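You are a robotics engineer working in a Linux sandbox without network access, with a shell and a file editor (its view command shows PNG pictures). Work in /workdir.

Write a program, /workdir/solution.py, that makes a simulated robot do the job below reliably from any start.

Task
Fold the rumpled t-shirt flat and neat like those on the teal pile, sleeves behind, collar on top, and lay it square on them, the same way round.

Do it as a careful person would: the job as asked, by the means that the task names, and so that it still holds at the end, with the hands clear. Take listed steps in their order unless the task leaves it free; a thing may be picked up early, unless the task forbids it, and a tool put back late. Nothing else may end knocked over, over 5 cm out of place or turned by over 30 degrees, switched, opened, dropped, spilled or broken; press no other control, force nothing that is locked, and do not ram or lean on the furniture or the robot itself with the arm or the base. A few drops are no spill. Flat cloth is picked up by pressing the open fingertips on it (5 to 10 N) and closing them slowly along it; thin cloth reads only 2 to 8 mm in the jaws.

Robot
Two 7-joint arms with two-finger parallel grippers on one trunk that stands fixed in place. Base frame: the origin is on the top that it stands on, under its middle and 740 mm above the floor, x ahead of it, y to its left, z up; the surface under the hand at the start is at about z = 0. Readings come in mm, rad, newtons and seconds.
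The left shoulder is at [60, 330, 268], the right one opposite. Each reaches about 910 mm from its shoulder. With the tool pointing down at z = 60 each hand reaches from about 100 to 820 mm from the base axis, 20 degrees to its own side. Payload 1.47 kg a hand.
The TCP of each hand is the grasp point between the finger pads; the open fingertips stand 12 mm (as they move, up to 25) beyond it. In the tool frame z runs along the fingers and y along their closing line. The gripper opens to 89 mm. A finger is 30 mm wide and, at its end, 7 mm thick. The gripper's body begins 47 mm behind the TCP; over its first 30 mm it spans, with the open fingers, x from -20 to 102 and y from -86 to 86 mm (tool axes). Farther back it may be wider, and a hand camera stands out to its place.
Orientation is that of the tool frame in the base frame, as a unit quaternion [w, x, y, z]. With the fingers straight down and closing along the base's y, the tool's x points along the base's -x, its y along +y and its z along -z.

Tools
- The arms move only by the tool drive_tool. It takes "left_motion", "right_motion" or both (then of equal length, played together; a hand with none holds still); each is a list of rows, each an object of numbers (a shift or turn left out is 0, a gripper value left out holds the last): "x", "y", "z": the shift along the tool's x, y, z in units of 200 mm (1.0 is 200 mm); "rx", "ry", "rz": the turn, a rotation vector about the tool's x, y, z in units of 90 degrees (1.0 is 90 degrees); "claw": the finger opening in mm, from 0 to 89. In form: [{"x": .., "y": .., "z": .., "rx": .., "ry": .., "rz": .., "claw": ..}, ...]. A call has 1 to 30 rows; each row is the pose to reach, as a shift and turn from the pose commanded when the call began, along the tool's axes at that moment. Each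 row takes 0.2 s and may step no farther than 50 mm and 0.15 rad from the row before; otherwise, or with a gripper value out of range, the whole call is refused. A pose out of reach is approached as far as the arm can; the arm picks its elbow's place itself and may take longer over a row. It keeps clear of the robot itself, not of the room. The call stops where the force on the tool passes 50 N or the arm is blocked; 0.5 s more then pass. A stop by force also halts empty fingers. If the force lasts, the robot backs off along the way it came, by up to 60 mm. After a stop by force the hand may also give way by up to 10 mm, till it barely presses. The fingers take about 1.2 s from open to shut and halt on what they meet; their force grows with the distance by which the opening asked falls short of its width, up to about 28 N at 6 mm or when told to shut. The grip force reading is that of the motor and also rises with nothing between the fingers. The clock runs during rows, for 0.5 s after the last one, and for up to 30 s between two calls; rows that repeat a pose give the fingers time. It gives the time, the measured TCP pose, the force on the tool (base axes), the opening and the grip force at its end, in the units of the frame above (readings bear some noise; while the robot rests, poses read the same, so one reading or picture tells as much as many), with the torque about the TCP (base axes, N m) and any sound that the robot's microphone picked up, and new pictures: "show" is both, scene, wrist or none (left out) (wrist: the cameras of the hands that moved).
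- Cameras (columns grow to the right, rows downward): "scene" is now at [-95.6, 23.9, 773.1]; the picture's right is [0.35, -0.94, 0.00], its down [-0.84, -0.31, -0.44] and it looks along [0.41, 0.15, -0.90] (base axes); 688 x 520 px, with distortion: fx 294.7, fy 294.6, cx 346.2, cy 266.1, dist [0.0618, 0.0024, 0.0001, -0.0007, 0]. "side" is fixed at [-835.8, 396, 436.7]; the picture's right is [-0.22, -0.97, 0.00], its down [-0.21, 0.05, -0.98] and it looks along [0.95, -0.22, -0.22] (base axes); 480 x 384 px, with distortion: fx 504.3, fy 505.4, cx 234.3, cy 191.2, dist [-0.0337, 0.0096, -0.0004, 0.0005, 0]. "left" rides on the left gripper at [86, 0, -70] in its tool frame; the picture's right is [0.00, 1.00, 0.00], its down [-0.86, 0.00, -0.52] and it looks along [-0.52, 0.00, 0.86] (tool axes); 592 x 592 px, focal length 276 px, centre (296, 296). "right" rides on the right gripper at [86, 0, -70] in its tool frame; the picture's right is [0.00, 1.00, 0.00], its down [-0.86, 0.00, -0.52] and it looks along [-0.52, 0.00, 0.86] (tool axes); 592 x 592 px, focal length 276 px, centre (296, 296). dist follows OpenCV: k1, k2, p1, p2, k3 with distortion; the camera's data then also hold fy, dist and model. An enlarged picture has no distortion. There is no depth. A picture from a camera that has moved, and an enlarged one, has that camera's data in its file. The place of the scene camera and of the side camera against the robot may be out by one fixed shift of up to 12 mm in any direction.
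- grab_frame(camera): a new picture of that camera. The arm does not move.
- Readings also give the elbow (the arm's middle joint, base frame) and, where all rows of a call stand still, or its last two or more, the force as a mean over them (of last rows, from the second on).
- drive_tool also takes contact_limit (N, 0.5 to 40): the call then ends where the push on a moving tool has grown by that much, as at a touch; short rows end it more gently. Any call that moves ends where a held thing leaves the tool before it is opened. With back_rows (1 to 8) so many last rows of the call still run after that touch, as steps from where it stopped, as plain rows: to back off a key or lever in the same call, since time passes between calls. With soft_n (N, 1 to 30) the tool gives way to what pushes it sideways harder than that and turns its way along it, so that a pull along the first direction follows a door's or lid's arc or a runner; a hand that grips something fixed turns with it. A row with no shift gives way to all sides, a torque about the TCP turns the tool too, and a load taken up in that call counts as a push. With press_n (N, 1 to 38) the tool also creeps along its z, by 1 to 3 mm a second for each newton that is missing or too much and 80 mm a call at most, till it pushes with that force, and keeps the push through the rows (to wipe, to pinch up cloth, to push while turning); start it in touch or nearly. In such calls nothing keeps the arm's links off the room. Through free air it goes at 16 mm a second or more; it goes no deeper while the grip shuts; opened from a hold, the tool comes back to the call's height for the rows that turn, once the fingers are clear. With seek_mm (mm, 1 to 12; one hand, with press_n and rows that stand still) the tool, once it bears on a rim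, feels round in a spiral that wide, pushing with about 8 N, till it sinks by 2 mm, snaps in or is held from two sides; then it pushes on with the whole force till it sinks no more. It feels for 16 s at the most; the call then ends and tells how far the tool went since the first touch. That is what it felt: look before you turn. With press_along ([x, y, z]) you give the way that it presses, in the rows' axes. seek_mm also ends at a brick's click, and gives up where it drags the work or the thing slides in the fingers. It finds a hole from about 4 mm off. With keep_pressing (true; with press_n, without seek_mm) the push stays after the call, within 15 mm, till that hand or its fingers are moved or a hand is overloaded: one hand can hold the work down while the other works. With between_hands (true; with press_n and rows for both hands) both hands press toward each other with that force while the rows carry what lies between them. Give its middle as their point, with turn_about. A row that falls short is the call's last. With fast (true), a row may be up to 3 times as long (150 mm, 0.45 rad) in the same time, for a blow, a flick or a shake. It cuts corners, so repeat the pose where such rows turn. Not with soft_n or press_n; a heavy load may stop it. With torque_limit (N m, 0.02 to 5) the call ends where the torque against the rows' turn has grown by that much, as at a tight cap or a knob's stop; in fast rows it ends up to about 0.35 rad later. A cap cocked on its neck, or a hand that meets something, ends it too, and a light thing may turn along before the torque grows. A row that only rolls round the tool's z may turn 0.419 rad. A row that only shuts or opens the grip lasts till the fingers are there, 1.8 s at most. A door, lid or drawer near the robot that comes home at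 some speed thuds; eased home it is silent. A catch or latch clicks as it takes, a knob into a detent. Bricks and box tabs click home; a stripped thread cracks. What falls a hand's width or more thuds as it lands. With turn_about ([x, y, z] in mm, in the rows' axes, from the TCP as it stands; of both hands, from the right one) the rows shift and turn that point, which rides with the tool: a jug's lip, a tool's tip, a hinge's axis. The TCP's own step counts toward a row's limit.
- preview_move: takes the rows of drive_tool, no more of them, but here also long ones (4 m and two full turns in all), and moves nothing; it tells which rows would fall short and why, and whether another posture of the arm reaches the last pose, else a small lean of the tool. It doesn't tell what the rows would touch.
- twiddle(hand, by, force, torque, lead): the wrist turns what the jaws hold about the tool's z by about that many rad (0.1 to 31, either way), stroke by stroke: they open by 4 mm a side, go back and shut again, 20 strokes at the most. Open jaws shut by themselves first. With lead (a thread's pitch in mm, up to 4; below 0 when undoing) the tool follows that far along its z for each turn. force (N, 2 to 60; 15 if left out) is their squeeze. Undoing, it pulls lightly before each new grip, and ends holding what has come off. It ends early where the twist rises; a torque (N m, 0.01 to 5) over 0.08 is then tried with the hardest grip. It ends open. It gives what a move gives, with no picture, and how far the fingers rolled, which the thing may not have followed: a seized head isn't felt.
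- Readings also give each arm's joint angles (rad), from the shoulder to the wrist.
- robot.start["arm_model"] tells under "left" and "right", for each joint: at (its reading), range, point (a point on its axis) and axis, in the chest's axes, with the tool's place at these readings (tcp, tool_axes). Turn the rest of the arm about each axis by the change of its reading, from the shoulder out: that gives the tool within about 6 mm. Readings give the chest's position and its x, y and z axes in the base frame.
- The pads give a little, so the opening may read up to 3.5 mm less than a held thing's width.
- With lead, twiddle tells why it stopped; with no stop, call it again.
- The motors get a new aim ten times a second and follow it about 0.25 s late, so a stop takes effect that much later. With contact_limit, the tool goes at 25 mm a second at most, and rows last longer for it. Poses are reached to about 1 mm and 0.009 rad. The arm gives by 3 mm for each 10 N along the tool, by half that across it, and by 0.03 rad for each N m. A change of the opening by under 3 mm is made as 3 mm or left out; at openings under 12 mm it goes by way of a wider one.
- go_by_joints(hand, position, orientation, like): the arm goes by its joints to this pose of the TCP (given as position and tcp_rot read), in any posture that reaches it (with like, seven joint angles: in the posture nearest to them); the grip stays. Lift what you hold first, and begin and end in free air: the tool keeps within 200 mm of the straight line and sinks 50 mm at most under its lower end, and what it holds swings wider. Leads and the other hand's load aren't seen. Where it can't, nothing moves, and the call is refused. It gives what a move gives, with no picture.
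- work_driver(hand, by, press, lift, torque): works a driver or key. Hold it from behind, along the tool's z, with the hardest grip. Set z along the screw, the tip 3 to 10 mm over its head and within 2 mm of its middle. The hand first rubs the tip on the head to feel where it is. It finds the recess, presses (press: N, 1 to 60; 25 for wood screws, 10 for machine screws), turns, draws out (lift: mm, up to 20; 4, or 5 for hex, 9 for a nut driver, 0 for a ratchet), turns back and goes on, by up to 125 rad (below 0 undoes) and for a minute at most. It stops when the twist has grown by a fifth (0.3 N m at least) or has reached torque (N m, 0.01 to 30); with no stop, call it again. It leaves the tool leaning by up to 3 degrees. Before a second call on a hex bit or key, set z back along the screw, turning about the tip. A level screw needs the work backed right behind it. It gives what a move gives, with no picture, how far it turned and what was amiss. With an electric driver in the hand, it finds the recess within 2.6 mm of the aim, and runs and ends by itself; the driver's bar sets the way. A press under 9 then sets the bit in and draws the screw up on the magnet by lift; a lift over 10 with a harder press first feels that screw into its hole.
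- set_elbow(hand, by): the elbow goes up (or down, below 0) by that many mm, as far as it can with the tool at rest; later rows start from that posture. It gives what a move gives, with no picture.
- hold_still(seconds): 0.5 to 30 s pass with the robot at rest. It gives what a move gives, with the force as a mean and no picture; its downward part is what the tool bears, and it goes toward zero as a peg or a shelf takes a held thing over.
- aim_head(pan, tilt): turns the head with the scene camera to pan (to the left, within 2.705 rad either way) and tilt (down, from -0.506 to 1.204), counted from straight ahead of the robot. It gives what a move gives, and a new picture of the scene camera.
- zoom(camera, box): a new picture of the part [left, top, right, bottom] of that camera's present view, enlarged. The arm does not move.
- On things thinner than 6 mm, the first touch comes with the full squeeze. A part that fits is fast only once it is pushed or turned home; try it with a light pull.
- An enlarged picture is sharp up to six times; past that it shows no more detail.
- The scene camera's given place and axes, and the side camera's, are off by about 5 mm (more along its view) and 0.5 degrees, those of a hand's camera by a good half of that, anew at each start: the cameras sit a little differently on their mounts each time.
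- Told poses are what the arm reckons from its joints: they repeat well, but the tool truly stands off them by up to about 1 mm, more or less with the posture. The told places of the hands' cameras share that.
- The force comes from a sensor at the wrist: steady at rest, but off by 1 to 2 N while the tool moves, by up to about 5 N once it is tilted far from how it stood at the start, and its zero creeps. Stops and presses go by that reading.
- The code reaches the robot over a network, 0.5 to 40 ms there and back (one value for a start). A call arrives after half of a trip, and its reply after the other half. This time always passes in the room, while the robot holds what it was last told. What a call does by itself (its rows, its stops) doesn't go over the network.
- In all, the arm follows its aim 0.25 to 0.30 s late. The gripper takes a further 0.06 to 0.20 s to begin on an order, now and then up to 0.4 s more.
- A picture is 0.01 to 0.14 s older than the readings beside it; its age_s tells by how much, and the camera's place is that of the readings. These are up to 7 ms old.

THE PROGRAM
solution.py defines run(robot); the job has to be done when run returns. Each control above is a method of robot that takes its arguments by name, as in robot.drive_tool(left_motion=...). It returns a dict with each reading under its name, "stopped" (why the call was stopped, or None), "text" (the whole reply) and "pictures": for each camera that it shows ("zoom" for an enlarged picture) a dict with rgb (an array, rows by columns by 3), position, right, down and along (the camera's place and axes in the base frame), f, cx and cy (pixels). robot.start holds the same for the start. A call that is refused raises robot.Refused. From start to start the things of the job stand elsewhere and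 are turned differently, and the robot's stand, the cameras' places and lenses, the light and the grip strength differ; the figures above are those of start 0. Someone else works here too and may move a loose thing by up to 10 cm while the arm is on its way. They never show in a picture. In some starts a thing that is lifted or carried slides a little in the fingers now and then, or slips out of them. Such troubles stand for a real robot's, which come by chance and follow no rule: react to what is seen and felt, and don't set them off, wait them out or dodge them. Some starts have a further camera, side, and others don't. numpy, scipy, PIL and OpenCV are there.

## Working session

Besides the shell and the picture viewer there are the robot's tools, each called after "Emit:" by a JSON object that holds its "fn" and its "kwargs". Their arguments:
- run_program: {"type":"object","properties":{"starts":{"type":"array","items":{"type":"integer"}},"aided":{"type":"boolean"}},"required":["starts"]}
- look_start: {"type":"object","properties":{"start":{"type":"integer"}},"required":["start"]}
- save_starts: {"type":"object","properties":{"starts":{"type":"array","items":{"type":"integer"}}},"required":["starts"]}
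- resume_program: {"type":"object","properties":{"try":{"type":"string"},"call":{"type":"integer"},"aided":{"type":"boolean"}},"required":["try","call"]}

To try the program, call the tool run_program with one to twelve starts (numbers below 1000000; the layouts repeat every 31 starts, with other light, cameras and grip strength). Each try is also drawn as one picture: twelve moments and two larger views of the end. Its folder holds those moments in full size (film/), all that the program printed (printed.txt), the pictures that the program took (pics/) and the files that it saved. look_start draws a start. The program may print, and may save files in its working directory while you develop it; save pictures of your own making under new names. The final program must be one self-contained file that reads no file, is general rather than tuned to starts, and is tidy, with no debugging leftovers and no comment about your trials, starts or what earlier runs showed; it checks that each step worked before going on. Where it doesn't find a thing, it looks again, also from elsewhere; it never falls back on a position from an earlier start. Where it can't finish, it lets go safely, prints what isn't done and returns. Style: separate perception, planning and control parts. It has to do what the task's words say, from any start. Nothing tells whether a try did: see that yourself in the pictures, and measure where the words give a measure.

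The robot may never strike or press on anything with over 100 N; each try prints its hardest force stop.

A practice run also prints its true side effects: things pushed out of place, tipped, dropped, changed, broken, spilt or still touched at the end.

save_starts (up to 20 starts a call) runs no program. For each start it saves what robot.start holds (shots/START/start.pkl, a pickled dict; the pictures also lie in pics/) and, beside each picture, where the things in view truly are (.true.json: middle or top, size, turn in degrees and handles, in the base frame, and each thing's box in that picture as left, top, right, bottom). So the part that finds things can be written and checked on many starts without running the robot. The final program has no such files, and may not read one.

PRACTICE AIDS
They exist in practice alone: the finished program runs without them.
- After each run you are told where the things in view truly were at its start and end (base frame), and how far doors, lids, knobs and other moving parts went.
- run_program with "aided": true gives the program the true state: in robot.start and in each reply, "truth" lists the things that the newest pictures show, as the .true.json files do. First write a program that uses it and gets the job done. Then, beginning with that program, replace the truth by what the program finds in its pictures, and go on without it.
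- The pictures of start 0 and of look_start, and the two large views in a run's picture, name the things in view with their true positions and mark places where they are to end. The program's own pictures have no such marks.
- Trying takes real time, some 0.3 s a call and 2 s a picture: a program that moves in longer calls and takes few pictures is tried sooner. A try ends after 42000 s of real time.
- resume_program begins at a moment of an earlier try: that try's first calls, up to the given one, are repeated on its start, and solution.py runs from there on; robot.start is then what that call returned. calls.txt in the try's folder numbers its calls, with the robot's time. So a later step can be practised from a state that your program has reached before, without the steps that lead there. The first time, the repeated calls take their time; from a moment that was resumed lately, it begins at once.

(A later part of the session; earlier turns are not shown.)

```bash
cd /workdir; cat sim/cloth.py; cat sim/ctl.py; cat sim/s2.py
```

```text
import numpy as np, cv2
from jit import jit
@jit
def step(X:'V',P:'V',W:'F',U:'V',n:'i',E:'I',ne:'i',D:'I',nd:'i',B:'I',KB:'F',nb:'i',C:'I',nc:'i',K:'F',G:'V',BX:'V',nbx:'i',ns:'i'):
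    for it in range(ns):
        g=G[0]
        k=K[0]
        for i in range(n):
            a=X[i]
            w=W[i]
            X[i]=a+((a-P[i])*k+g)*w+U[i]*(1.0-w)
            P[i]=a
        k=K[1]
        for m in range(0,nb,3):
            i=B[m]
            j=B[m+1]
            l=B[m+2]
            a=X[i]
            b=X[j]
            c=X[l]
            d=P[i]+P[l]-P[j]-P[j]
            d=d*KB[m]+(a+c-b-b-d)*k
            X[i]=a-d*W[i]
            X[l]=c-d*W[l]
            X[j]=b+(d+d)*W[j]
        r=K[3]
        for m in range(0,nd,2):
            i=D[m]
            j=D[m+1]
            a=X[i]
            b=X[j]
            d=b-a
            d=d*(max(1.0-r*rsqrt(dot(d,d)+0.001),0.0)*K[4])
            X[i]=a+d*W[i]
            X[j]=b-d*W[j]
        r=K[2]
        for m in range(0,ne,2):
            i=E[m]
            j=E[m+1]
            a=X[i]
            b=X[j]
            d=b-a
            d=d*(0.5-0.5*r*rsqrt(dot(d,d)+0.001))
            X[i]=a+d*W[i]
            X[j]=b-d*W[j]
        r=K[5]
        k=r*r
        for m in range(0,nc,2):
            i=C[m]
            j=C[m+1]
            a=X[i]
            b=X[j]
            d=b-a
            w=dot(d,d)
            if w<k:
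                c=rsqrt(w+0.001)
                d=d*c
                w=min(r-w*c,K[9])*0.5
                c=b-P[j]-a+P[i]
                g=dot(c,d)
                c=c-d*g
                c=d*max(w*0.5-g*0.25,0.0)-c*min(0.5,K[6]*0.5*w*rsqrt(dot(c,c)+1e-12))
                X[i]=a-c*W[i]
                X[j]=b+c*W[j]
        for m in range(0,nbx,8):
            BX[m]=BX[m]+BX[m+5]
            for i in range(n):
                a=X[i]
                d=a-BX[m]
                if dot(d,d)<lane(BX[m+6],0):
                    b=dot(d,BX[m+1])*vec(1,0,0)+dot(d,BX[m+2])*vec(0,1,0)+dot(d,BX[m+3])*vec(0,0,1)
                    c=max(min(b,BX[m+4]),-BX[m+4])
                    c=b-c
                    w=dot(c,c)
                    r=lane(BX[m+6],2)
                    if w<r*r:
                        if w<0.000001:
                            g=BX[m+4]-abs(b)
                            k=min(min(lane(g,0),lane(g,1)),lane(g,2))
                            c=b*max(k-g+0.001,0.0)*vec(1,1,1)+vec(0,0,0.000001)
                            w=r+k
                        else:
                            w=r-sqrt(w)
                        w=min(w,0.5)
                        c=c*rsqrt(dot(c,c))
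                        d=lane(c,0)*BX[m+1]+lane(c,1)*BX[m+2]+lane(c,2)*BX[m+3]
                        c=a-P[i]-BX[m+5]
                        c=c-d*dot(c,d)
                        X[i]=a+(d*w-c*min(1.0,lane(BX[m+6],1)*w*rsqrt(dot(c,c)+1e-12)))*W[i]
        r=K[7]
        for i in range(n):
            a=X[i]
            w=r-lane(a,2)
            if w>0.0 and w<12.0 and lane(a,0)<K[10]:
                k=K[10]-lane(a,0)
                if k<w:
                    X[i]=a+k*vec(1,0,0)*W[i]
                else:
                    c=(a-P[i])*vec(1,1,0)
                    X[i]=a+(w*vec(0,0,1)-c*min(1.0,K[8]*w*rsqrt(dot(c,c)+1e-12)))*W[i]
    return 0
@jit
def pairs(X:'V',R:'V',n:'i',H:'I',N:'I',C:'I',cap:'i',rad:'f',skip:'f'):
    for i in range(16384):
        H[i]=-1
    nc=0
    s=1.0/rad
    for i in range(n):
        a=X[i]
        q=a*s+1000.0
        cx=int(q)
        cy=int(lane(q,1))
        cz=int(lane(q,2))
        for dz in range(-1,2):
            for dy in range(-1,2):
                for dx in range(-1,2):
                    j=H[(cx+dx+(cy+dy)*61+(cz+dz)*3733)&16383]
                    while j>=0:
                        d=X[j]-a
                        if dot(d,d)<rad*rad:
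                            d=R[j]-R[i]
                            if dot(d,d)>skip and nc<cap:
                                C[nc]=i
                                C[nc+1]=j
                                nc+=2
                        j=N[j]
        j=(cx+cy*61+cz*3733)&16383
        N[i]=H[j]
        H[j]=i
    return nc
HALF=[(0,0),(161,0),(163,247),(206,230),(263,297),(146,380),(56,412),(30,400),(0,397)]
class Cloth:
    def __init__(s,lg=12.0,h=8.0,dt=0.0005,mu=0.5,mu_self=0.3,half=HALF,air=3.0):
        s.h=h; s.dt=dt; poly=np.array(half+[(-x,y) for x,y in half[-2:0:-1]],np.float32); s.poly=poly
        idx={}
        for j in range(int(470/h)):
            for i in range(-int(300/h),int(300/h)+1):
                if cv2.pointPolygonTest(poly,(i*h,j*h+1.),True)>=-0.5: idx[i,j]=len(idx)
        Q=[(idx[i,j],idx[i+1,j],idx[i+1,j+1],idx[i,j+1]) for i,j in idx if all(k in idx for k in((i+1,j),(i+1,j+1),(i,j+1)))]
        s.n=n=len(idx); s.R=np.zeros((n,4),np.float32); s.R[:,:2]=np.array(list(idx))*h+[0,1]; s.idx=idx
        s.tri=np.array([t for q in Q for t in((q[0],q[1],q[2]),(q[0],q[2],q[3]))])
        def lines(d,k,mod):
            L=[((i if d[0] else j)%mod,[idx[i+m*d[0],j+m*d[1]] for m in range(k)]) for i,j in idx if all((i+m*d[0],j+m*d[1]) in idx for m in range(k))]
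            return [l for _,l in sorted(L,key=lambda t:t[0])]
        s.E=np.array(lines((1,0),2,2)+lines((0,1),2,2),np.int32).ravel(); s.D=np.array(lines((1,1),2,2)+lines((1,-1),2,2),np.int32).ravel()
        b1=lines((1,0),3,3)+lines((0,1),3,3); b2=lines((1,1),3,3)+lines((1,-1),3,3)
        k=9810*lg**3/h**4*dt*dt
        s.B=np.array(b1+b2,np.int32).ravel(); s.KB=np.repeat([k*2/3]*len(b1)+[k/6]*len(b2),3).astype(np.float32)
        s.rad=2.0; s.dia=0.80*h
        s.K=np.array([1-air*dt,0.01,h,h*2**.5,0.3,s.dia,mu_self,s.rad,mu,0.15,1e4],np.float32)
        s.G=np.array([[0,0,-9810*dt*dt,0]],np.float32)
        s.X=s.R.copy(); s.X[:,2]=s.rad; s.P=s.X.copy(); s.U=np.zeros_like(s.X); s.W=np.ones(n,np.float32)
        s.H=np.zeros(16384,np.int32); s.N=np.zeros(n,np.int32); s.C=np.zeros(200000,np.int32); s.BX=np.zeros((64,4),np.float32); s.nb=0; s.Xb=None
    def run(s,ns):
        if s.Xb is None or np.abs(s.X-s.Xb).max()>1.6:
            s.nc=pairs(s.X,s.R,s.n,s.H,s.N,s.C,len(s.C)-2,s.dia+4.0,(1.5*s.h)**2); s.Xb=s.X.copy()
        step(s.X,s.P,s.W,s.U,s.n,s.E,len(s.E),s.D,len(s.D),s.B,s.KB,len(s.B),s.C,s.nc,s.K,s.G,s.BX,s.nb*8,ns)
    def at(s,a,l): return int(np.argmin(np.hypot(s.R[:,0]-a,s.R[:,1]-l)))
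if __name__=='__main__':
    import time
    c=Cloth(); print(c.n); c.X[:,2]+=0; i=c.at(-160,0); c.W[i]=0; c.U[i]=[0,0,250*c.dt,0]
    t=time.time()
    for k in range(250): c.run(20)
    print(time.time()-t,c.nc,c.X[:,2].min(),c.X[i],np.isnan(c.X).any())
    c.W[i]=1
    t=time.time()
    for k in range(250): c.run(20)
    print(time.time()-t,c.nc,c.X[:,2].max(),np.abs(c.X-c.P).max()/c.dt,np.ptp(c.X,axis=0))
import numpy as np, cv2
exec(open('/workdir/exp/lib0.py').read()); exec(open('/workdir/exp/kin.py').read())
SG={'left':1,'right':-1}; OTHER={'left':'right','right':'left'}
def unit(v): v=np.asarray(v,float); return v/max(np.linalg.norm(v),1e-9)
def P3(p,z): return V(p[0],p[1],z)
def ori(yaw,lean=(0,0)):
    l=np.array(lean,float); n=np.linalg.norm(l)
    return (rot([l[1],-l[0],0],n) if n>1e-6 else np.eye(3))@down(yaw)
def azim(h,p): return np.degrees(np.arctan2(p[1]-330*SG[h],p[0]-60))
def pick_yaw(h,p,c,away=None,margin=16):
    az=azim(h,p); a=np.degrees(np.arctan2(c[1],c[0]))-90; best=None
    for k in range(-2,5):
        y=a+180*k; yc=np.clip(y,az+margin,az+360-margin); cost=abs(y-az-180)/180+abs(y-yc)/8
        if away is not None: cost-=1.5*down(y)[:2,0]@unit(away[:2])
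        if best is None or cost<best[0]: best=(cost,yc)
    return best[1]
def reach_lean(h,p):
    d=np.array(p[:2])-V(60,330*SG[h]); r=np.linalg.norm(d)
    if r<255: return -d/r*min(35,np.degrees((255-r)/200))
    if r>690: return d/r*min(50,np.degrees((r-690)/170))
    return V(0,0)
class Ctl(Bot):
    def __init__(s,robot): super().__init__(robot); s.kin={k:Kin(robot.start,k) for k in HANDS}
    def par(s,h):
        R=s.R(h); z=R[:,2]; lean=unit(z[:2])*np.degrees(np.arccos(np.clip(-z[2],-1,1))); x=(ori(0,lean)@down(0).T).T@R[:,0]
        y=np.degrees(np.arctan2(-x[1],-x[0])); az=azim(h,s.pos(h)); return np.array([az+(y-az)%360,*lean])
    def jgo(s,h,p,yaw,lean=(0,0)): goj(s,h,p,ori(yaw,lean))
    def mv(s,step=48,turn=8.0,**kw):
        goals={h:(kw[h] if isinstance(kw[h],list) else [kw[h]]) for h in HANDS if kw.get(h) is not None}
        for h in HANDS: kw.pop(h,None)
        cur={h:(s.pos(h),s.par(h)) for h in goals}; out={h:[] for h in goals}
        for k in range(max(len(g) for g in goals.values())):
            n=1; seg={}
            for h,g in goals.items():
                w=g[k] if k<len(g) else {}
                p=np.array(w.get('p',cur[h][0]),float); a=np.array([w.get('yaw',cur[h][1][0]),*w.get('lean',cur[h][1][1:])],float)
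                n=max(n,w.get('n',1),int(np.ceil(np.linalg.norm(p-cur[h][0])/w.get('step',step))),int(np.ceil((abs(a[0]-cur[h][1][0])**2+np.sum((a[1:]-cur[h][1][1:])**2))**.5/turn*1.05))); seg[h]=(p,a,w.get('claw'))
            for h,(p,a,c) in seg.items():
                for i in range(1,n+1):
                    ai=cur[h][1]+(a-cur[h][1])*i/n
                    out[h].append((cur[h][0]+(p-cur[h][0])*i/n,ori(ai[0],ai[1:]),c))
                cur[h]=(p,a)
        return s.play(out,**kw)
    def pinch(s,pts,cs,w=40,z0=0,above=80,yaws=None,leans=None):
        hs=list(pts); g={}
        for h in hs:
            p=V(*pts[h][:2],0); cur=s.pos(h); ln=(leans or {}).get(h,reach_lean(h,p))
            y=(yaws or {}).get(h) or pick_yaw(h,p,cs[h],p[:2]-pts[OTHER[h]][:2] if len(hs)==2 else None); z=ori(y,ln)[:,2]
            tip=p+V(0,0,z0+3+15*np.sin(np.radians(np.linalg.norm(ln))))-z*24
            g[h]=[dict(p=V(cur[0],cur[1],max(cur[2],above+30))),dict(p=tip+V(0,0,above),yaw=y,lean=ln,claw=w),dict(p=tip+V(0,0,4),step=35)]
        s.mv(**g)
        rows=[{'claw':float(w)}]*2+[{'claw':float(c)} for c in (w*.75,w*.5,w*.25,0)]
        s.upd(s.r.drive_tool(**{h+'_motion':rows for h in hs},press_n=7))
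    def release(s,hs,w=40,up=80):
        s.claw(hs,w); s.mv(**{h:dict(p=s.pos(h)+V(0,0,up)) for h in hs})
def flat(centre,heading,face_up):
    def f(c):
        X=c.R.copy(); X[:,1]-=206; X[:,0]*=1 if face_up else -1; X[:,:3]=X[:,:3]@Rz(heading-90).T+V(*centre,2); return X
    return f
def foldmap(X,ax,pos,sgn,zc):
    # bend everything beyond pos (direction sgn) round a roll whose axis is at height zc (below the cloth)
    d=(X[:,ax]-pos)*sgn; m=d>0; r=X[m,2]-zc; r0=np.median(r); th=np.minimum(d[m]/r0,np.pi)
    X[m,ax]=pos+sgn*(r*np.sin(th)-np.maximum(d[m]-np.pi*r0,0)); X[m,2]=zc+r*np.cos(th)
def pack(centre,heading,kind,top=215,half=88):
    def f(c):
        X=c.R.copy().astype(float); X[:,2]=0
        if kind=='a': foldmap(X,1,412-top,-1,-3.5)
        if kind!='half':
            z=X[:,2].min(); foldmap(X,0,half,1,z-3.5); m=c.R[:,0]<0; Y=X[m]; foldmap(Y,0,-half+3,-1,z-6.7); X[m]=Y
        if kind in('b','half'): foldmap(X,1,412-top,-1,X[:,2].min()-3.5)
        X[:,1]-=297 if kind!='strip' else 206; X[:,2]-=X[:,2].min(); X[:,:3]=X[:,:3]@Rz(heading-90).T+V(*centre,2); return X
    return f
import sys,time; from mock import *; from ctl import *
film=[]
for kind,lg in(('b',10),('b',16),('a',10),('a',16)):
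    m=Mock(5,state=pack((330,-200),180,kind),lg=lg); b=Ctl(m); m.still=0; m.hold_still(1)
    h='right'; b.jgo('left',V(400,330,300),270); b.jgo(h,V(330,-200,200),90); m.shot(f'{kind} {lg}',True)
    n=m.pt(0,397); b.pinch({h:n[:2]+V(22,0)},{h:V(1,0)},w=65); print(b.last['right_opening'])
    b.mv(right=[dict(p=V(330,-200,200)),dict(p=V(330,-200,320))]); m.hold_still(.7); m.shot(); m.eye=(900,-800,500); m.shot(); m.eye=(-900,-800,800)
    u=m.pileR[:,1]; c=m.pile; y=pick_yaw(h,c,u)
    b.mv(right=[dict(p=P3(c-u*110,310),yaw=y),dict(p=P3(c-u*110,262),n=3),dict(p=P3(c-u*40,215)),dict(p=P3(c+u*80,85))]); b.release([h],w=55); m.shot(); m.shot('',True); print(m.score()); film+=m.film
m.film=film; m.save('/workdir/view/a.png')
```

```bash
cd /workdir; cat sim/mock.py; cat exp/lib0.py exp/kin.py exp/harness.py; cat solution.py
```

```text
"""Local stand-in for the robot: own cloth model, own kinematics, crude pictures."""
import numpy as np, cv2, pickle, json, sys, os, copy
from scipy.spatial.transform import Rotation as Rot
sys.path[:0]=['/workdir/sim','/workdir/tools']
from cloth import Cloth
from geo import project
from mont import mont
_g={}; exec(open('/workdir/exp/lib0.py').read(),_g); exec(open('/workdir/exp/kin.py').read(),_g)
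Kin,q2R,R2q,Rz,Ry,V=[_g[k] for k in('Kin','q2R','R2q','Rz','Ry','V')]
HANDS=('left','right')
EDGE={**{i:500 for i in range(31)},**{i:650 for i in(0,1,7,19,26)},**{i:450 for i in(3,4,5,6,12,14,18,22)},21:480,20:400}
YMID={**{i:-150 for i in range(31)},0:180,1:0,2:100,3:-50,4:50,7:60,8:-200,9:-200,11:190,13:190,15:-200,18:-170,19:-60,20:180,22:-100,23:-200,26:170,28:10,30:190,5:-90,6:-100,10:-100,12:-150,14:-150,16:-100,17:-100,21:-120,24:-100,25:-100,27:-150,29:-120}
class Refused(Exception): pass
def tipz(w): return np.interp(w,[0,40,60,89],[25,24,21,12])
def rv(R): return cv2.Rodrigues(R)[0].ravel()
def vr(w): return cv2.Rodrigues(np.asarray(w,float))[0]
def segdist(a,b,c,d):
    t=np.linspace(0,1,9)[:,None]; return np.linalg.norm((a+(b-a)*t)[:,None]-(c+(d-c)*t)[None],axis=2).min()
class Hand: pass
class Mock:
    Refused=Refused
    def __init__(s,start=0,film=None,aided=False,state=None,slips=0,**ck):
        s.rng=np.random.default_rng(start); L=s.L=start%31; s.aided=aided; s.slips=slips
        st=pickle.load(open(f'/workdir/shots/{L}/start.pkl','rb')); s.st=st
        tr=json.load(open(f'/workdir/shots/{L}/pics/000_scene.true.json'))['things']
        for c in ('left','right','side'):
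            f=f'/workdir/shots/{L}/pics/000_{c}.true.json'
            if os.path.exists(f): tr+=json.load(open(f))['things']
        pl=[t for t in tr if t['name'].startswith('folded')]; pl=max(pl,key=lambda t:t['centre'][2]) if pl else dict(centre=[130,500,31],yaw=90)
        s.pile=V(*pl['centre'][:2],0); s.pileR=Rz(pl['yaw']); s.sh0=[t for t in tr if t['name']=='teal t-shirt'][0]
        s.edge=EDGE[L]; s.ymid=YMID[L]; s.c=Cloth(**ck); s.c.K[10]=s.edge; s.t=0.; s.still=0; s.head=list(st['head pan, tilt']); s.h={}; s.warned=set()
        for h in HANDS:
            H=s.h[h]=Hand(); H.k=Kin(st,h); H.q=np.array(st[h+'_joint angles']); H.p,H.R=H.k.fk(H.q)[:2]; H.cp,H.cR=H.p.copy(),H.R.copy()
            H.w=H.wt=88.8; H.weff=88.8; H.held=None; H.trap=None; H.wstop=0; H.F=np.zeros(3); H.press=False; H.lift=0.; H.name=h
        s.film=[]; s.filmdt=film; s.nextf=0; s.tag=''; s.calls=0; s.lost=None
        if state is None: s.crumple()
        else: s.c.X[:]=state(s.c) if callable(state) else state; s.c.P[:]=s.c.X
        s.t=0.; s.start=s.reply(cams=('scene','left','right')); s.start['arm_model']=st['arm_model']
    def crumple(s):
        c=s.c; f=f'/workdir/sim/cache/cr{int(s.rng.integers(12))}_{c.n}.npy'; os.makedirs('/workdir/sim/cache',exist_ok=True)
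        if not os.path.exists(f):
            e=c.K[10]; c.K[10]=1e4; i=c.at(s.rng.uniform(-120,120),s.rng.uniform(60,330)); c.W[i]=0
            if s.rng.random()<.5: c.X[:,0]*=-1; c.P[:]=c.X
            for u,n in((V(0,0,250),170),(V(*s.rng.normal(0,40,2),-250),150)):
                c.U[i,:3]=u*c.dt
                for k in range(n): c.run(20)
            c.W[:]=1
            for k in range(200): c.run(20)
            np.save(f,c.X); c.K[10]=e
        X=np.load(f); X[:,:2]-=X[:,:2].mean(0); X[:,:3]=X[:,:3]@Rz(s.rng.uniform(0,360)).T; X[:,:2]+=s.sh0['centre'][:2]
        for k in range(60):
            d=(X[:,:3]-s.pile)@s.pileR
            if not((abs(d[:,0])<98)&(abs(d[:,1])<118)).any() and X[:,0].max()<s.edge: break
            X[:,1]+=4*np.sign(s.sh0['centre'][1]-s.pile[1]); X[:,0]-=4*(X[:,0].max()>=s.edge)
        c.X[:]=X; c.P[:]=X
    def warn(s,key,msg):
        if (key,s.calls) not in s.warned: s.warned.add((key,s.calls)); print(f'   MOCK t={s.t:.1f} {msg}')
    def ground(s,p):
        d=(p-s.pile)@s.pileR
        return 42. if abs(d[0])<97 and abs(d[1])<117 else (0. if p[0]<s.edge else -500.)
    def box(s,k,c0,c1,R,half,mu,r):
        B=s.c.BX[8*k:8*k+8]; B[0,:3]=c0; B[1:4,:3]=R.T; B[4,:3]=half; B[5,:3]=(c1-c0)/20; B[6,:3]=[(np.linalg.norm(half)+r+1)**2,mu,r]
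    def tick(s,goal):
        c=s.c; X=c.X[:,:3]; k=1; act=False; s.box(0,s.pile+V(0,0,10),s.pile+V(0,0,10),s.pileR,V(89,109,26),0.6,8.0)
        for h,H in s.h.items():
            p0,R0,w0,e0=H.p,H.R,H.w,H.weff; gp,gR=goal.get(h,(H.cp,H.cR))
            H.w=w0+np.clip(max(H.wt,H.wstop)-w0,-.75,.75)
            H.ap=getattr(H,'ap',p0); H.ap=H.ap+(gp-H.ap)*0.09; H.R=R0@vr(rv(R0.T@gR)*0.09); H.p=H.ap.copy(); R=H.R
            tips=[H.p+R@V(x,y*(H.w/2+3.5),tipz(H.w)) for x in(-15,15) for y in(-1,1)]
            gap=min(t[2]-s.ground(t)-3 for t in tips)
            if H.press: H.lift+=np.clip(-gap-H.lift,-.25,5)
            else: H.lift=max(0,-gap) if H.lift>=0 else min(H.lift,-gap) if False else max(0,-gap)
            H.p=H.p+V(0,0,H.lift); H.F=V(0,0,7. if H.press else max(0,-gap)*3.3); gap+=H.lift
            if H.F[2]>25: s.warn(h+'F',f'{h} presses {H.F[2]:.0f} N')
            if np.abs(X-H.p).max(1).min()>110 and H.held is None: H.weff=H.w; H.trap=None; continue
            if np.abs(H.p-p0).max()>.01 or np.abs(R-R0).max()>1e-4 or H.w!=w0: act=True
            Lc=(X-p0)@R0; tz=tipz(w0)
            if H.held is not None:
                if H.w>=H.wa and H.w>w0 or (H.w==H.wt and H.w>12 and H.w>H.wstop+1): s.drop(H)
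                else:
                    f=np.clip(H.w/H.wa,.55,1); H.weff=H.wa*f; c.U[H.held,:3]=((H.loc*[1,f,1])@R.T+H.p-X[H.held])/20
            else:
                H.weff=H.w; closing=H.w<w0 and H.wt<20
                if H.trap is not None and (gap>5 or not closing): c.W[H.trap]=1; H.trap=None
                if gap<5 and H.trap is None and (closing or H.w==w0):
                    H.trap=np.nonzero((abs(Lc[:,0])<17)&(abs(abs(Lc[:,1])-w0/2-3.5)<5)&(Lc[:,2]>tz-14)&(Lc[:,2]<tz+25)&(c.W>0))[0]; c.W[H.trap]=0; H.ts=np.sign(Lc[H.trap,1])
                if H.trap is not None:
                    u=(H.p-p0)+H.ts[:,None]*R[:,1]*(H.w-w0)/2; u[:,2]=0; c.U[H.trap,:3]=u/20
                if closing:
                    m=(abs(Lc[:,0])<17)&(abs(Lc[:,1])<w0/2+1)&(Lc[:,2]>-28)&(Lc[:,2]<tz+1+3*(gap<5))
                    if gap<5: c.P[m&(c.W>0),2]-=np.maximum(0,1-(Lc[m&(c.W>0),1]/(w0/2))**2).astype(np.float32)*0.03
                    if m.sum()>1:
                        q=Lc[m][:,[0,2]]; col=(np.linalg.norm(q[:,None]-q[None],axis=2)<3.6).sum(1); n=np.percentile(col,90)
                        if H.w<=n*5.0+5:
                            if H.trap is not None: c.W[H.trap]=1; m[H.trap]=True; H.trap=None
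                            H.held=np.nonzero(m)[0]; H.loc=Lc[H.held]; H.wa=H.w; H.wstop=min(1.3+0.13*m.sum(),H.w); c.W[H.held]=0; c.U[H.held]=0
            for y in(-1,1):
                cut=0 if gap>14 else 0
                top=-30; a=p0+R0@V(0,y*(e0/2+3.5),(tz+top)/2); b=H.p+R@V(0,y*(H.weff/2+3.5),(tipz(H.w)+top)/2)
                s.box(k,a,b,R,V(14,2.5,(tipz(H.w)-top)/2-1),0.4,3.2); k+=1
            s.box(k,p0+R0@V(0,0,-100),H.p+R@V(0,0,-100),R,V(16,50,55),0.3,6.); k+=1
        c.nb=k; A,B=s.h['left'],s.h['right']
        if A.held is not None and B.held is not None and round(s.t*100)%5==0: s.tension=s.pull(A,B)
        if A.held is not None and B.held is not None:
            T=getattr(s,'tension',0); u=(B.p-A.p)/np.linalg.norm(B.p-A.p); A.F=A.F+u*T; B.F=B.F-u*T
            if T>24: s.warn('slip','overstretched, slips'); s.drop(A); s.lost='left'; s.tension=0
        else: s.tension=0
        for H in (A,B):
            if H.held is not None and H.p[2]>120 and s.slips and s.rng.random()<s.slips*0.01: s.warn('slip',H.name+' slips by chance'); s.drop(H); s.lost=H.name
        if act or s.still<25:
            X0=X.copy(); c.run(20); s.still=0 if act or np.percentile(np.abs(X-X0).max(1),99)>0.04 else s.still+1
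        s.t+=0.01
        if s.filmdt and s.t>=s.nextf and s.still<25: s.nextf=s.t+s.filmdt; s.shot()
    def pull(s,A,B):
        c=s.c; best=0
        a,b=c.R[A.held,:2][:,None],c.R[B.held,:2][None]; g=np.linalg.norm(a-b,axis=2)
        for sx in(-1,1):
            pit=np.array([163*sx,247.])
            for u,v in((a,b),(b,a)):
                via=(u[...,0]*sx>170)&((pit-u)[...,0]*(v-u)[...,1]*sx>(pit-u)[...,1]*(v-u)[...,0]*sx)&(v[...,1]<240)
                g=np.where(via,np.linalg.norm(u-pit,axis=2)+np.linalg.norm(v-pit,axis=2),g)
        d=np.linalg.norm(c.X[A.held,:3][:,None]-c.X[B.held,:3][None],axis=2)
        return max(0,np.percentile(d-g,97))*0.8
    def drop(s,H): s.c.W[H.held]=1; H.held=None; H.wstop=0; s.still=0
    def links(s,H):
        p,R,P,A=H.k.fk(H.q); w=H.p-H.R[:,2]*150
        return [(V(*P[0][:2],0),P[0],55),(P[0],P[2],48),(P[2],P[3],48),(P[3],P[4],42),(P[4],P[6],42),(w,H.p-H.R[:,2]*95,42),(H.p+H.R@V(0,-35,-75),H.p+H.R@V(0,35,-75),28),(H.p+H.R@V(60,0,-100),H.p+H.R@V(88,0,-80),16),(H.p+H.R@V(-45,0,-130),H.p+H.R@V(-45,0,-100),20)]
    def check(s):
        Ls={h:s.links(H) for h,H in s.h.items()}
        d=min(segdist(a[0],a[1],b[0],b[1])-a[2]-b[2] for a in Ls['left'] for b in Ls['right'])
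        if d<5: s.warn('arms',f'arms too near {d:.0f}')
        for h,H in s.h.items():
            x=min(l[1][0] for l in Ls[h][1:3])
            if s.edge<600 and x<-85: s.warn(h+'elbow',f'{h} elbow back {x:.0f}')
            d=min(segdist(a[0],a[1],V(0,0,0),V(-150,0,780))-a[2]-25 for a in Ls[h][2:])
            if d<5: s.warn(h+'pole',f'{h} near pole {d:.0f}')
            d=min(segdist(a[0],a[1],*Ls[h][0][:2])-a[2]-55 for a in Ls[h][4:])
            if d<5: s.warn(h+'base',f'{h} near own base {d:.0f}')
            for l in Ls[h][4:]:
                for e in l[:2]:
                    if e[2]-l[2]<s.ground(e): s.warn(h+'low',f'{h} body on ground at {e.round()}')
                    if s.edge>600 and e[0]+l[2]>(590 if e[2]<330 else 640): s.warn(h+'wall',f'{h} at wall {e.round()}')
    def solve(s,H,p,R,note=None):
        q,e=H.k.ik(p,R,H.q,it=25,swivel=H.q[2]*0.9)
        if e>2 and note is not None: note.append(f'{H.name} hand out of reach by {e:.0f}'); s.warn(H.name+'reach',f'{H.name} out of reach {e:.0f} at {p.round()} q={q.round(2)}')
        H.q=q; return (p,R) if e<=2 else H.k.fk(q)[:2]
    def glide(s,goal,n):
        a={h:(s.h[h].cp,s.h[h].cR,rv(s.h[h].cR.T@goal[h][1])) for h in goal}
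        for i in range(1,n+1):
            for h in goal: s.h[h].cp=a[h][0]+(goal[h][0]-a[h][0])*i/n; s.h[h].cR=a[h][1]@vr(a[h][2]*i/n)
            s.tick({})
    def drive_tool(s,left_motion=None,right_motion=None,show='none',press_n=None,contact_limit=None,fast=False):
        s.calls+=1; M={h:m for h,m in zip(HANDS,(left_motion,right_motion)) if m}; n={len(m) for m in M.values()}
        if len(n)!=1 or not 0<min(n)<=30: raise Refused('row counts')
        json.dumps(M); G={}; note=[]; stopped=None; s.lost=None; f=3 if fast else 1
        for h,m in M.items():
            H=s.h[h]; G[h]=[]; pp,pR=H.cp,H.cR
            for i,r in enumerate(m):
                p=H.cp+H.cR@V(*[r.get(k,0) for k in'xyz'])*200; R=H.cR@vr(V(*[r.get(k,0) for k in('rx','ry','rz')])*np.pi/2); w=rv(pR.T@R)
                roll=np.linalg.norm(p-pp)<.5 and np.hypot(w[0],w[1])<.005
                if np.linalg.norm(p-pp)>50.01*f or np.linalg.norm(w)>(0.419 if roll else 0.1501)*f or not 0<=r.get('claw',0)<=89: raise Refused(f'row {i+1} steps farther than a row can')
                G[h].append((p,R,r.get('claw'),np.linalg.norm(p-pp)<.01 and np.linalg.norm(w)<1e-4,np.linalg.norm(p-pp))); pp,pR=p,R
            H.press=bool(press_n)
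        for i in range(min(n)):
            goal={}; k=20; F0={h:s.h[h].F.copy() for h in G}
            for h in G:
                H=s.h[h]; p,R,cl,only,d=G[h][i]; q0=H.q; goal[h]=s.solve(H,p,R,note); k=max(k,int(np.abs(H.q-q0).max()/0.012),int(d/.25) if contact_limit else 0)
                if cl is not None:
                    H.wt=cl
                    if only: k=max(k,min(180,int(abs(max(cl,H.wstop)-H.w)/.75)+15))
            s.glide(goal,k); s.check()
            if s.lost: stopped=f'stopped in row {i+1} ({s.lost} hand): the held thing left the tool'; break
            if contact_limit and any(np.linalg.norm(s.h[h].F)>contact_limit for h in G): stopped='stopped: contact limit'; break
        for _ in range(50): s.tick({})
        for h in G:
            H=s.h[h]
            if H.press: H.press=False; H.cp=H.p-V(0,0,2); H.ap=H.cp.copy()
        r=s.reply(cams={'scene':['scene'],'wrist':list(M),'both':['scene',*M]}.get(show,())); r['stopped']=stopped; r['text']='\n'.join(note); return r
    def go_by_joints(s,hand,position,orientation,like=None):
        s.calls+=1; H=s.h[hand]; q,e=H.k.ik(V(*position),q2R(orientation),like,swivel=like[2] if like else 0)
        if e>2: raise Refused('no posture')
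        q0=H.q; n=int(np.abs(q-q0).max()/0.22)+2
        for i in range(1,n+1): H.q=q0+(q-q0)*i/n; s.glide({hand:H.k.fk(H.q)[:2]},20); s.check()
        for _ in range(50): s.tick({})
        return s.reply()
    def hold_still(s,seconds):
        for _ in range(int(seconds*100)): s.tick({})
        return s.reply()
    def aim_head(s,pan,tilt):
        if abs(pan)>2.705 or not -.506<=tilt<=1.204: raise Refused('head')
        s.head=[pan,tilt]; s.hold_still(0.7); return s.reply(cams=['scene'])
    def grab_frame(s,camera): return s.reply(cams=[camera])
    def zoom(s,camera,box):
        c=s.cam(camera); k=688/(box[2]-box[0]); c.pop('dist',None); c.update(f=c['f']*k,cx=(c['cx']-box[0])*k,cy=(c['cy']-box[1])*k,size=(688,int((box[3]-box[1])*k))); c.pop('fy',None)
        r=s.reply(); r['pictures']={'zoom':s.render(c)}; return r
    def cam(s,n):
        if n=='scene':
            c={k:v for k,v in s.st['pictures']['scene'].items() if k!='rgb'}; R=Rz(np.degrees(s.head[0]))@Ry(np.degrees(s.head[1]))
            c.update(position=V(-160,0,857.2)+R@V(105.8,0,25.1),right=-R[:,1],down=-R[:,2],along=R[:,0],size=(688,520)); c.pop('dist',None); c['dist']=[0,0,0,0,0]; return c
        H=s.h[n]; a=np.radians(31.2)
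        return dict(position=H.p+H.R@V(86,0,-70),right=H.R[:,1],down=H.R@V(-np.cos(a),0,-np.sin(a)),along=H.R@V(-np.sin(a),0,np.cos(a)),f=276.,cx=296.,cy=296.,size=(592,592),own=n)
    def reply(s,cams=()):
        r={'stopped':None,'text':'','t':round(s.t,1),'chest position':s.st['chest position'],'chest axes':s.st['chest axes'],'head pan, tilt':list(s.head)}
        for h,H in s.h.items():
            r.update({h+'_position':H.p.round(1).tolist(),h+'_tcp_rot':R2q(H.R),h+'_contact_force':(H.F+s.rng.normal(0,.25,3)).round(1).tolist(),h+'_opening':round(float(H.w),1),h+'_finger_force':0.,h+'_joint angles':H.q.round(3).tolist(),h+'_elbow':H.k.fk(H.q)[2][3].round(1).tolist()})
        r['pictures']={n:s.render(s.cam(n)) for n in cams}
        if s.aided and cams: r['truth']=[s.truth()]
        return r
    def pt(s,a,l): return s.c.X[s.c.at(a,l),:3].astype(float)
    def truth(s):
        X=s.c.X[:,:3]
        return dict(name='teal t-shirt',centre=X.mean(0).round().tolist(),own_corners=[s.pt(*p).round().tolist() for p in((-160,0),(160,0),(263,297),(-263,297))],neck=s.pt(0,397).round().tolist(),top_z=round(float(X[:,2].max())),lies_open=0)
    def render(s,cam,debug=False):
        W,Hh=cam.pop('size'); own=cam.pop('own',None); c=s.c; o=np.array(cam['position'],float); al=np.array(cam['along'])
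        u,v=np.meshgrid((np.arange(0,W,2,dtype=np.float32)+1-cam['cx'])/cam['f'],(np.arange(0,Hh,2,dtype=np.float32)+1-cam['cy'])/cam['f'])
        d=[u*cam['right'][i]+v*cam['down'][i]+al[i] for i in range(3)]; t=np.where(d[2]<-1e-3,-o[2]/np.minimum(d[2],-1e-3),1e5); x,y=o[0]+t*d[0],o[1]+t*d[1]
        im=np.empty(u.shape+(3,),np.uint8); im[:]=(128,124,112); on=(x<s.edge)&(x>s.edge-700); im[on&(y>s.ymid)]=(95,120,85); im[on&(y<=s.ymid)]=(110,110,110)
        m=on&(abs(y-s.ymid)<600); im[m]=(1+.08*np.sin(x[m]/9))[:,None]*[150,110,60]; im=cv2.resize(im,(W,Hh))
        X=c.X[:,:3].astype(float); T=c.tri; N=np.cross(X[T[:,1]]-X[T[:,0]],X[T[:,2]]-X[T[:,0]]); N/=np.linalg.norm(N,axis=1)[:,None]+1e-9; ctr=X[T].mean(1)
        front=((o-ctr)*N).sum(1)>0; N*=np.where(front,1,-1)[:,None]; r=c.R[T].mean(1); col=np.tile(V(22,112,115),(len(T),1))
        if debug: col[~front]=(60,90,170); col[abs(r[:,0])>165]+=(110,30,0); col[r[:,1]<10]=(240,240,240); col[(r[:,1]>375)&(abs(r[:,0])<60)]=(230,60,60)
        col[front&(np.hypot(r[:,0],r[:,1]-272)<29)]=(215,175,45); col[front&(abs(r[:,0])<12)&(abs(r[:,1]-230)<14)]=(205,205,200)
        col*=(0.72+0.28*(N@V(-.4,.3,.87)))[:,None]
        if debug: col*=(0.75+0.25*np.clip(ctr[:,2]/30,0,1.3))[:,None]
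        polys=[X[T]]; cols=[col]; dep=[(ctr-o)@al]
        def quads(Q,colr,bias=0):
            Q=np.array(Q,float)
            for ix in([0,1,2],[0,2,3]): polys.append(Q[:,ix]); cols.append(np.broadcast_to(np.array(colr,float),(len(Q),3))); dep.append((Q.mean(1)-o)@al+bias)
        def cuboid(p,R,h,colr):
            sg=np.array([(-1,-1),(1,-1),(1,1),(-1,1)]); quads([(np.insert(sg,k,e,axis=1)*h)@R.T+p for k in range(3) for e in(-1,1)],colr)
        gx,gy=np.meshgrid(np.linspace(-94.5,94.5,22),np.linspace(-114.5,114.5,26),indexing='ij'); gy=gy-np.clip(1-(gx/56)**2,0,1)*15*(gy>100)*(gy-100)/14.5-np.clip(abs(gx)-56,0,99)*.36*(gy>100)*(gy-100)/14.5
        for z in(8,20,31,42):
            G=np.stack([-gx,-gy,np.full_like(gx,z)],-1)*[-1,-1,1]@s.pileR.T+s.pile; Q=np.stack([G[:-1,:-1],G[1:,:-1],G[1:,1:],G[:-1,1:]],2).reshape(-1,4,3); l=(Q.mean(1)-s.pile)@s.pileR
            cc=np.tile(V(20,100,103)*(1 if z==42 else .6),(len(Q),1)); cc[np.hypot(l[:,0],l[:,1]+25)<29]=(200,165,40); cc[(abs(l[:,0])<12)&(abs(l[:,1]+67)<14)]=(195,195,190)
            k=(z==42)|(abs(l[:,0])>75)|(abs(l[:,1])>85); quads(Q[k],cc[k],6)
        balls=[]
        for h,H in s.h.items():
            for y in(-1,1):
                cuboid(H.p+H.R@V(0,y*(H.w/2+3.5),(tipz(H.w)-25)/2),H.R,V(13,3.5,(tipz(H.w)+25)/2),(25,25,25))
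                balls+=[(H.p+H.R@(V(0,y*(H.w/2+9),-20)*(1-f)+V(0,y*35,-55)*f),10,(25,25,25)) for f in np.linspace(0,1,5)]
            if own==h: cuboid(H.p+H.R@V(0,0,-75),H.R,V(20,55,20),(170,165,160))
            for i,(a,b,r) in enumerate(s.links(H)):
                if (own==h and i>4) or (debug and i<5): continue
                balls+=[(a+(b-a)*f,r*(.4 if debug else 1),(25,25,25) if i>6 else (215,215,220)) for f in np.linspace(0,1,int(np.linalg.norm(b-a)/18)+2)]
        balls+=[(V(-140*f,0,730*f),16,(50,55,70)) for f in np.linspace(0,1,40)]*(not debug)+[(V(x,0,70),30,(25,25,30)) for x in(0,25,50)]
        Pq=np.concatenate(polys); cols=np.clip(np.concatenate(cols),0,255).tolist(); dep=np.concatenate(dep); uv=project(cam,Pq)-.5; ok=(((Pq-o)@al).min(1)>15)&(abs(uv).max((1,2))<4000); uv=np.round(np.clip(uv,-5000,5000)*8).astype(np.int32)
        bp=np.array([b[0] for b in balls]); bd=(bp-o)@al; bu=project(cam,bp); n=len(dep); ok=np.r_[ok,(bd>np.array([b[1] for b in balls])*1.2)&(abs(bu).max(1)<3000)]; alld=np.r_[dep,bd]
        for i in np.argsort(-alld):
            if not ok[i]: continue
            if i<n: cv2.fillConvexPoly(im,uv[i],cols[i],8,3)
            else: b=balls[i-n]; cv2.circle(im,(int(bu[i-n][0]),int(bu[i-n][1])),int(cam['f']*b[1]/bd[i-n]),b[2],-1)
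        cam={k:(np.asarray(v).tolist() if isinstance(v,np.ndarray) else v) for k,v in cam.items()}; cam['rgb']=im
        if not debug: cam['rgb']=cv2.add(cv2.GaussianBlur(im,(3,3),0.6),s.rng.integers(0,5,im.shape,dtype=np.uint8))
        return cam
    def view(s,eye,at,f=520,size=(400,330)):
        al=(at-eye)/np.linalg.norm(at-eye); r=np.cross(al,V(0,0,1)); r/=np.linalg.norm(r)
        return s.render(dict(position=eye,right=r,down=np.cross(al,r),along=al,f=f,cx=size[0]/2,cy=size[1]/2,size=size),True)['rgb'][...,::-1].copy()
    def shot(s,tag=None,top=False):
        X=s.c.X[:,:3]; m=(X.min(0)+X.max(0)).astype(float)/2; e=max(330,np.ptp(X,axis=0).max()*1.15)
        s.film.append((s.view(m+(V(-1,0,1500) if top else V(*getattr(s,'eye',(-900,-800,800)))),m,f=330*1480/e),f'{s.t:.1f} {tag or s.tag}'))
    def save(s,path,cols=5,w=400): cv2.imwrite(path,mont([f[0] for f in s.film],cols,w,[f[1] for f in s.film]))
    def score(s):
        X=s.c.X[:,:3].astype(float); d=(X-s.pile)@s.pileR; lo,hi=d.min(0),d.max(0); n=(s.pt(0,397)-s.pile)@s.pileR
        return dict(x=(round(lo[0]+94.5),round(hi[0]-94.5)),y=(round(lo[1]+114.5),round(hi[1]-114.5)),z=(round(lo[2]),round(hi[2])),neck=n.round().tolist())
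import time
import numpy as np, cv2
from scipy.spatial.transform import Rotation as Rot
HANDS=('left','right')
DOWN=np.diag([-1.,1.,-1.])
def rot(axis,deg): 
    a=np.asarray(axis,float); return Rot.from_rotvec(a/np.linalg.norm(a)*np.radians(deg)).as_matrix()
def Rz(d): return rot([0,0,1],d)
def Rx(d): return rot([1,0,0],d)
def Ry(d): return rot([0,1,0],d)
def down(yaw=0): return Rz(yaw)@DOWN
def q2R(q): return Rot.from_quat([q[1],q[2],q[3],q[0]]).as_matrix()
def R2q(R):
    q=Rot.from_matrix(R).as_quat(); return [float(q[3]),float(q[0]),float(q[1]),float(q[2])]
def V(*a): return np.array(a,float)
class Bot:
    def __init__(s,robot):
        s.r=robot; s.last=dict(robot.start); s.t0=time.time()
    def upd(s,rep):
        s.last.update(rep)
        if rep.get('stopped'): print('  stopped:',rep['stopped'])
        return rep
    def pos(s,h): return np.array(s.last[h+'_position'],float)
    def R(s,h): return q2R(s.last[h+'_tcp_rot'])
    def row(s,h,p,R,claw=None):
        R0=s.R(h); d=R0.T@(p-s.pos(h))/200; w=Rot.from_matrix(R0.T@R).as_rotvec()/(np.pi/2)
        r=dict(zip(('x','y','z','rx','ry','rz'),map(float,[*d,*w])))
        if claw is not None: r['claw']=float(claw)
        return r
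    def play(s,paths,**kw):
        n=max(len(p) for p in paths.values())
        for i in range(0,n,30):
            m={h+'_motion':[s.row(h,*p[min(j,len(p)-1)]) for j in range(i,min(n,i+30))] for h,p in paths.items()}
            rep=s.upd(s.r.drive_tool(**m,**kw))
            if rep['stopped']: break
        return rep
    def path(s,goals,step=45,turn=0.13):
        # goals: hand -> list of (p,R[,claw]) waypoints, equal counts
        cur={h:(s.pos(h),s.R(h)) for h in goals}; out={h:[] for h in goals}
        for k in range(len(next(iter(goals.values())))):
            n=1; seg={}
            for h,g in goals.items():
                p,R=g[k][0],g[k][1]; c=g[k][2] if len(g[k])>2 else None
                p=cur[h][0] if p is None else np.array(p,float); R=cur[h][1] if R is None else R
                w=Rot.from_matrix(cur[h][1].T@R).as_rotvec()
                n=max(n,int(np.ceil(np.linalg.norm(p-cur[h][0])/step)),int(np.ceil(np.linalg.norm(w)/turn))); seg[h]=(p,R,w,c)
            for h,(p,R,w,c) in seg.items():
                for i in range(1,n+1):
                    out[h].append((cur[h][0]+(p-cur[h][0])*i/n,cur[h][1]@Rot.from_rotvec(w*i/n).as_matrix(),c))
                cur[h]=(p,R)
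        return out
    def go(s,left=None,right=None,step=45,turn=0.13,**kw):
        g={h:(v if isinstance(v,list) else [v]) for h,v in (('left',left),('right',right)) if v is not None}
        return s.play(s.path(g,step,turn),**kw)
    def claw(s,hs,c,n=1,**kw):
        if isinstance(hs,str): hs=[hs]
        return s.upd(s.r.drive_tool(**{h+'_motion':[{'claw':float(c)}]*n for h in hs},**kw))
    def pic(s,cam):
        rep=s.r.grab_frame(camera=cam); s.tr(rep); return rep['pictures'][cam]
    def zoom(s,cam,box):
        rep=s.r.zoom(camera=cam,box=box); return rep['pictures']['zoom']
    def head(s,pan,tilt):
        rep=s.upd(s.r.aim_head(pan=pan,tilt=tilt)); s.tr(rep); return rep['pictures']['scene']
    def tr(s,rep):
        t=rep.get('truth')
        if t:
            if isinstance(t,dict): t=t.get('things',t)
            for x in t:
                if x['name']=='teal t-shirt': print('   truth',{k:v for k,v in x.items() if k not in('name','box')})
    def st(s,tag=''):
        l=s.last
        print(f"[{tag}] t={l['t']} real={time.time()-s.t0:.0f}")
        for h in HANDS: print('  ',h,l[h+'_position'],'F',l[h+'_contact_force'],'open',l[h+'_opening'],'ff',l[h+'_finger_force'],'q',l[h+'_joint angles'],'elb',l[h+'_elbow'])
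class Kin:
    def __init__(s,start,h):
        m=start['arm_model'][h]; s.h=h
        o=np.array(start['chest position'],float)
        s.at=np.array(m['at']); s.lim=np.array(m['range'])
        s.pt=np.array(m['point'])+o; s.ax=np.array(m['axis'],float); s.ax/=np.linalg.norm(s.ax,axis=1)[:,None]
        s.tcp=np.array(m['tcp'])+o; u,_,vt=np.linalg.svd(np.array(m['tool_axes'],float).T); s.R0=u@vt
        s.sh=s.pt[0]; s.sg=np.sign(s.ax[0][2])
    def fk(s,q):
        R=np.eye(3); t=np.zeros(3); P=[];A=[]
        for i in range(7):
            p=R@s.pt[i]+t; a=R@s.ax[i]; P.append(p);A.append(a)
            Ri=cv2.Rodrigues(a*(q[i]-s.at[i]))[0]
            R=Ri@R; t=Ri@(t-p)+p
        return R@s.tcp+t,R@s.R0,np.array(P),np.array(A)
    def ik(s,p,R,q=None,it=60,swivel=0.0):
        if q is None:
            d=p-s.sh; az=np.arctan2(d[1],d[0])
            q=np.array([az*s.sg,-0.2,0,1.9,0,1.4,0.])
            best=None
            for q7 in (-2,0,2):
                q[6]=q7; e=np.linalg.norm(s.fk(q)[1]-R)
                if best is None or e<best[0]: best=(e,q7)
            q[6]=best[1]
        q=np.array(q,float)
        for _ in range(it):
            pp,RR,P,A=s.fk(q)
            e=np.r_[(p-pp)/300,cv2.Rodrigues(R@RR.T)[0].ravel(),0.05*(swivel-q[2])]
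            J=np.vstack([np.cross(A,pp-P).T/300,A.T,0.05*np.eye(7)[2]])
            dq=np.linalg.solve(J.T@J+1e-4*np.eye(7),J.T@e)
            dq*=min(1,0.4/max(np.abs(dq).max(),1e-9))
            q=np.clip(q+dq,s.lim[:,0]+.03,s.lim[:,1]-.03)
            if np.abs(dq).max()<1e-4: break
        pp,RR,P,A=s.fk(q)
        return q,np.linalg.norm(p-pp)+300*np.linalg.norm(cv2.Rodrigues(R@RR.T)[0])
def goj(b,h,p,R):
    if not hasattr(b,'kin'): b.kin={k:Kin(b.r.start,k) for k in HANDS} if 'arm_model' in b.r.start else {k:Kin(MODEL,k) for k in HANDS}
    q,e=b.kin[h].ik(np.array(p,float),R)
    if e>1: print('ik err',h,p,e)
    return b.upd(b.r.go_by_joints(hand=h,position=[float(x) for x in p],orientation=R2q(R),like=[float(x) for x in q]))
def shirt(rep):
    for x in rep.get('truth') or []:
        if x['name']=='teal t-shirt': return x
MODEL= {'arm_model': {'left': {'at': [-0.96237, -0.2906, 0.48258, 1.94691, 0.13439, 1.45438, 2.62847], 'range': [[-3.05433, 3.05433], [-2.02458, 2.05949], [-3.05433, 3.05433], [-0.05236, 3.15905], [-3.05433, 3.05433], [-1.65806, 3.10669], [-3.05433, 3.05433]], 'point': [[60.0, 330.0, 0.0], [60.0, 330.0, 0.0], [12.0, 261.1, 280.7], [57.5, 283.7, 294.1], [366.7, 446.0, 330.7], [366.7, 446.0, 330.7], [433.0, 483.3, 233.7]], 'axis': [[0.0, 0.0, -1.0], [-0.8206, 0.5715, 0.0], [0.1638, 0.2352, -0.9581], [-0.4727, 0.8711, 0.133], [-0.8655, -0.4873, 0.1158], [-0.4907, 0.8714, -0.0001], [-0.0003, -0.0001, 1.0]], 'slides': [False, False, False, False, False, False, False], 'tcp': [433.0, 483.3, 83.9], 'tool_axes': [[-1.0, 0.0003, -0.0003], [0.0003, 1.0, 0.0001], [0.0003, 0.0001, -1.0]]}, 'right': {'at': [0.75643, 0.0356, 0.07575, 1.70955, -0.00279, 1.39609, -2.30907], 'range': [[-3.05433, 3.05433], [-2.02458, 2.05949], [-3.05433, 3.05433], [-0.05236, 3.15905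], [-3.05433, 3.05433], [-1.65806, 3.10669], [-3.05433, 3.05433]], 'point': [[60.0, -330.0, 0.0], [60.0, -330.0, 0.0], [67.6, -322.8, 292.9], [102.9, -284.1, 291.0], [339.1, -24.8, 308.0], [339.1, -24.8, 308.0], [390.3, 31.5, 211.0]], 'axis': [[0.0, 0.0, 1.0], [-0.6863, 0.7273, 0.0], [0.0259, 0.0244, 0.9994], [-0.7394, 0.6733, 0.0027], [0.6628, 0.7285, -0.1733], [-0.7397, 0.6729, -0.0001], [0.0004, 0.0003, -1.0]], 'slides': [False, False, False, False, False, False, False], 'tcp': [390.3, 31.5, 61.2], 'tool_axes': [[-1.0, -0.0001, -0.0004], [-0.0001, 1.0, 0.0003], [0.0004, 0.0003, -1.0]]}}, 'chest position': [0.0, 0.0, 268.1]}
# development harness: executes numbered step files as they appear
def run(robot):
    import os, select, traceback, glob, sys, time
    name=os.path.basename(os.getcwd()); start=int(name.split('start')[1].split('_')[0])
    G={'robot':robot,'START':start,'__name__':'dev'}
    done=set(); idle=0
    log=open('log.txt','a',buffering=1)
    def pr(*a,**k): print(*a,**k,file=log)
    G['print']=pr
    while True:
        fs=[f for f in sorted(glob.glob('/workdir/cmd/*.py')) if f not in done]
        if not fs:
            open('state','w').write('idle')
            lim=float(open('/workdir/cmd/IDLE').read())
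            if idle>lim: break
            select.select([],[],[],3.0); idle+=3; continue
        f=fs[0]; done.add(f); idle=0
        open('state','w').write('busy '+f)
        try: exec(compile(open(f).read(),f,'exec'),G)
        except SystemExit: break
        except BaseException: pr(traceback.format_exc())
    open('state','w').write('ended')
# development harness: executes numbered step files as they appear
def run(robot):
    import os, select, traceback, glob, sys, time
    name=os.path.basename(os.getcwd()); start=int(name.split('start')[1].split('_')[0])
    G={'robot':robot,'START':start,'__name__':'dev'}
    done=set(); idle=0
    log=open('log.txt','a',buffering=1)
    def pr(*a,**k): print(*a,**k,file=log)
    G['print']=pr
    while True:
        fs=[f for f in sorted(glob.glob('/workdir/cmd/*.py')) if f not in done]
        if not fs:
            open('state','w').write('idle')
            lim=float(open('/workdir/cmd/IDLE').read())
            if idle>lim: break
            select.select([],[],[],3.0); idle+=3; continue
        f=fs[0]; done.add(f); idle=0
        open('state','w').write('busy '+f)
        try: exec(compile(open(f).read(),f,'exec'),G)
        except SystemExit: break
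        except BaseException: pr(traceback.format_exc())
    open('state','w').write('ended')
```

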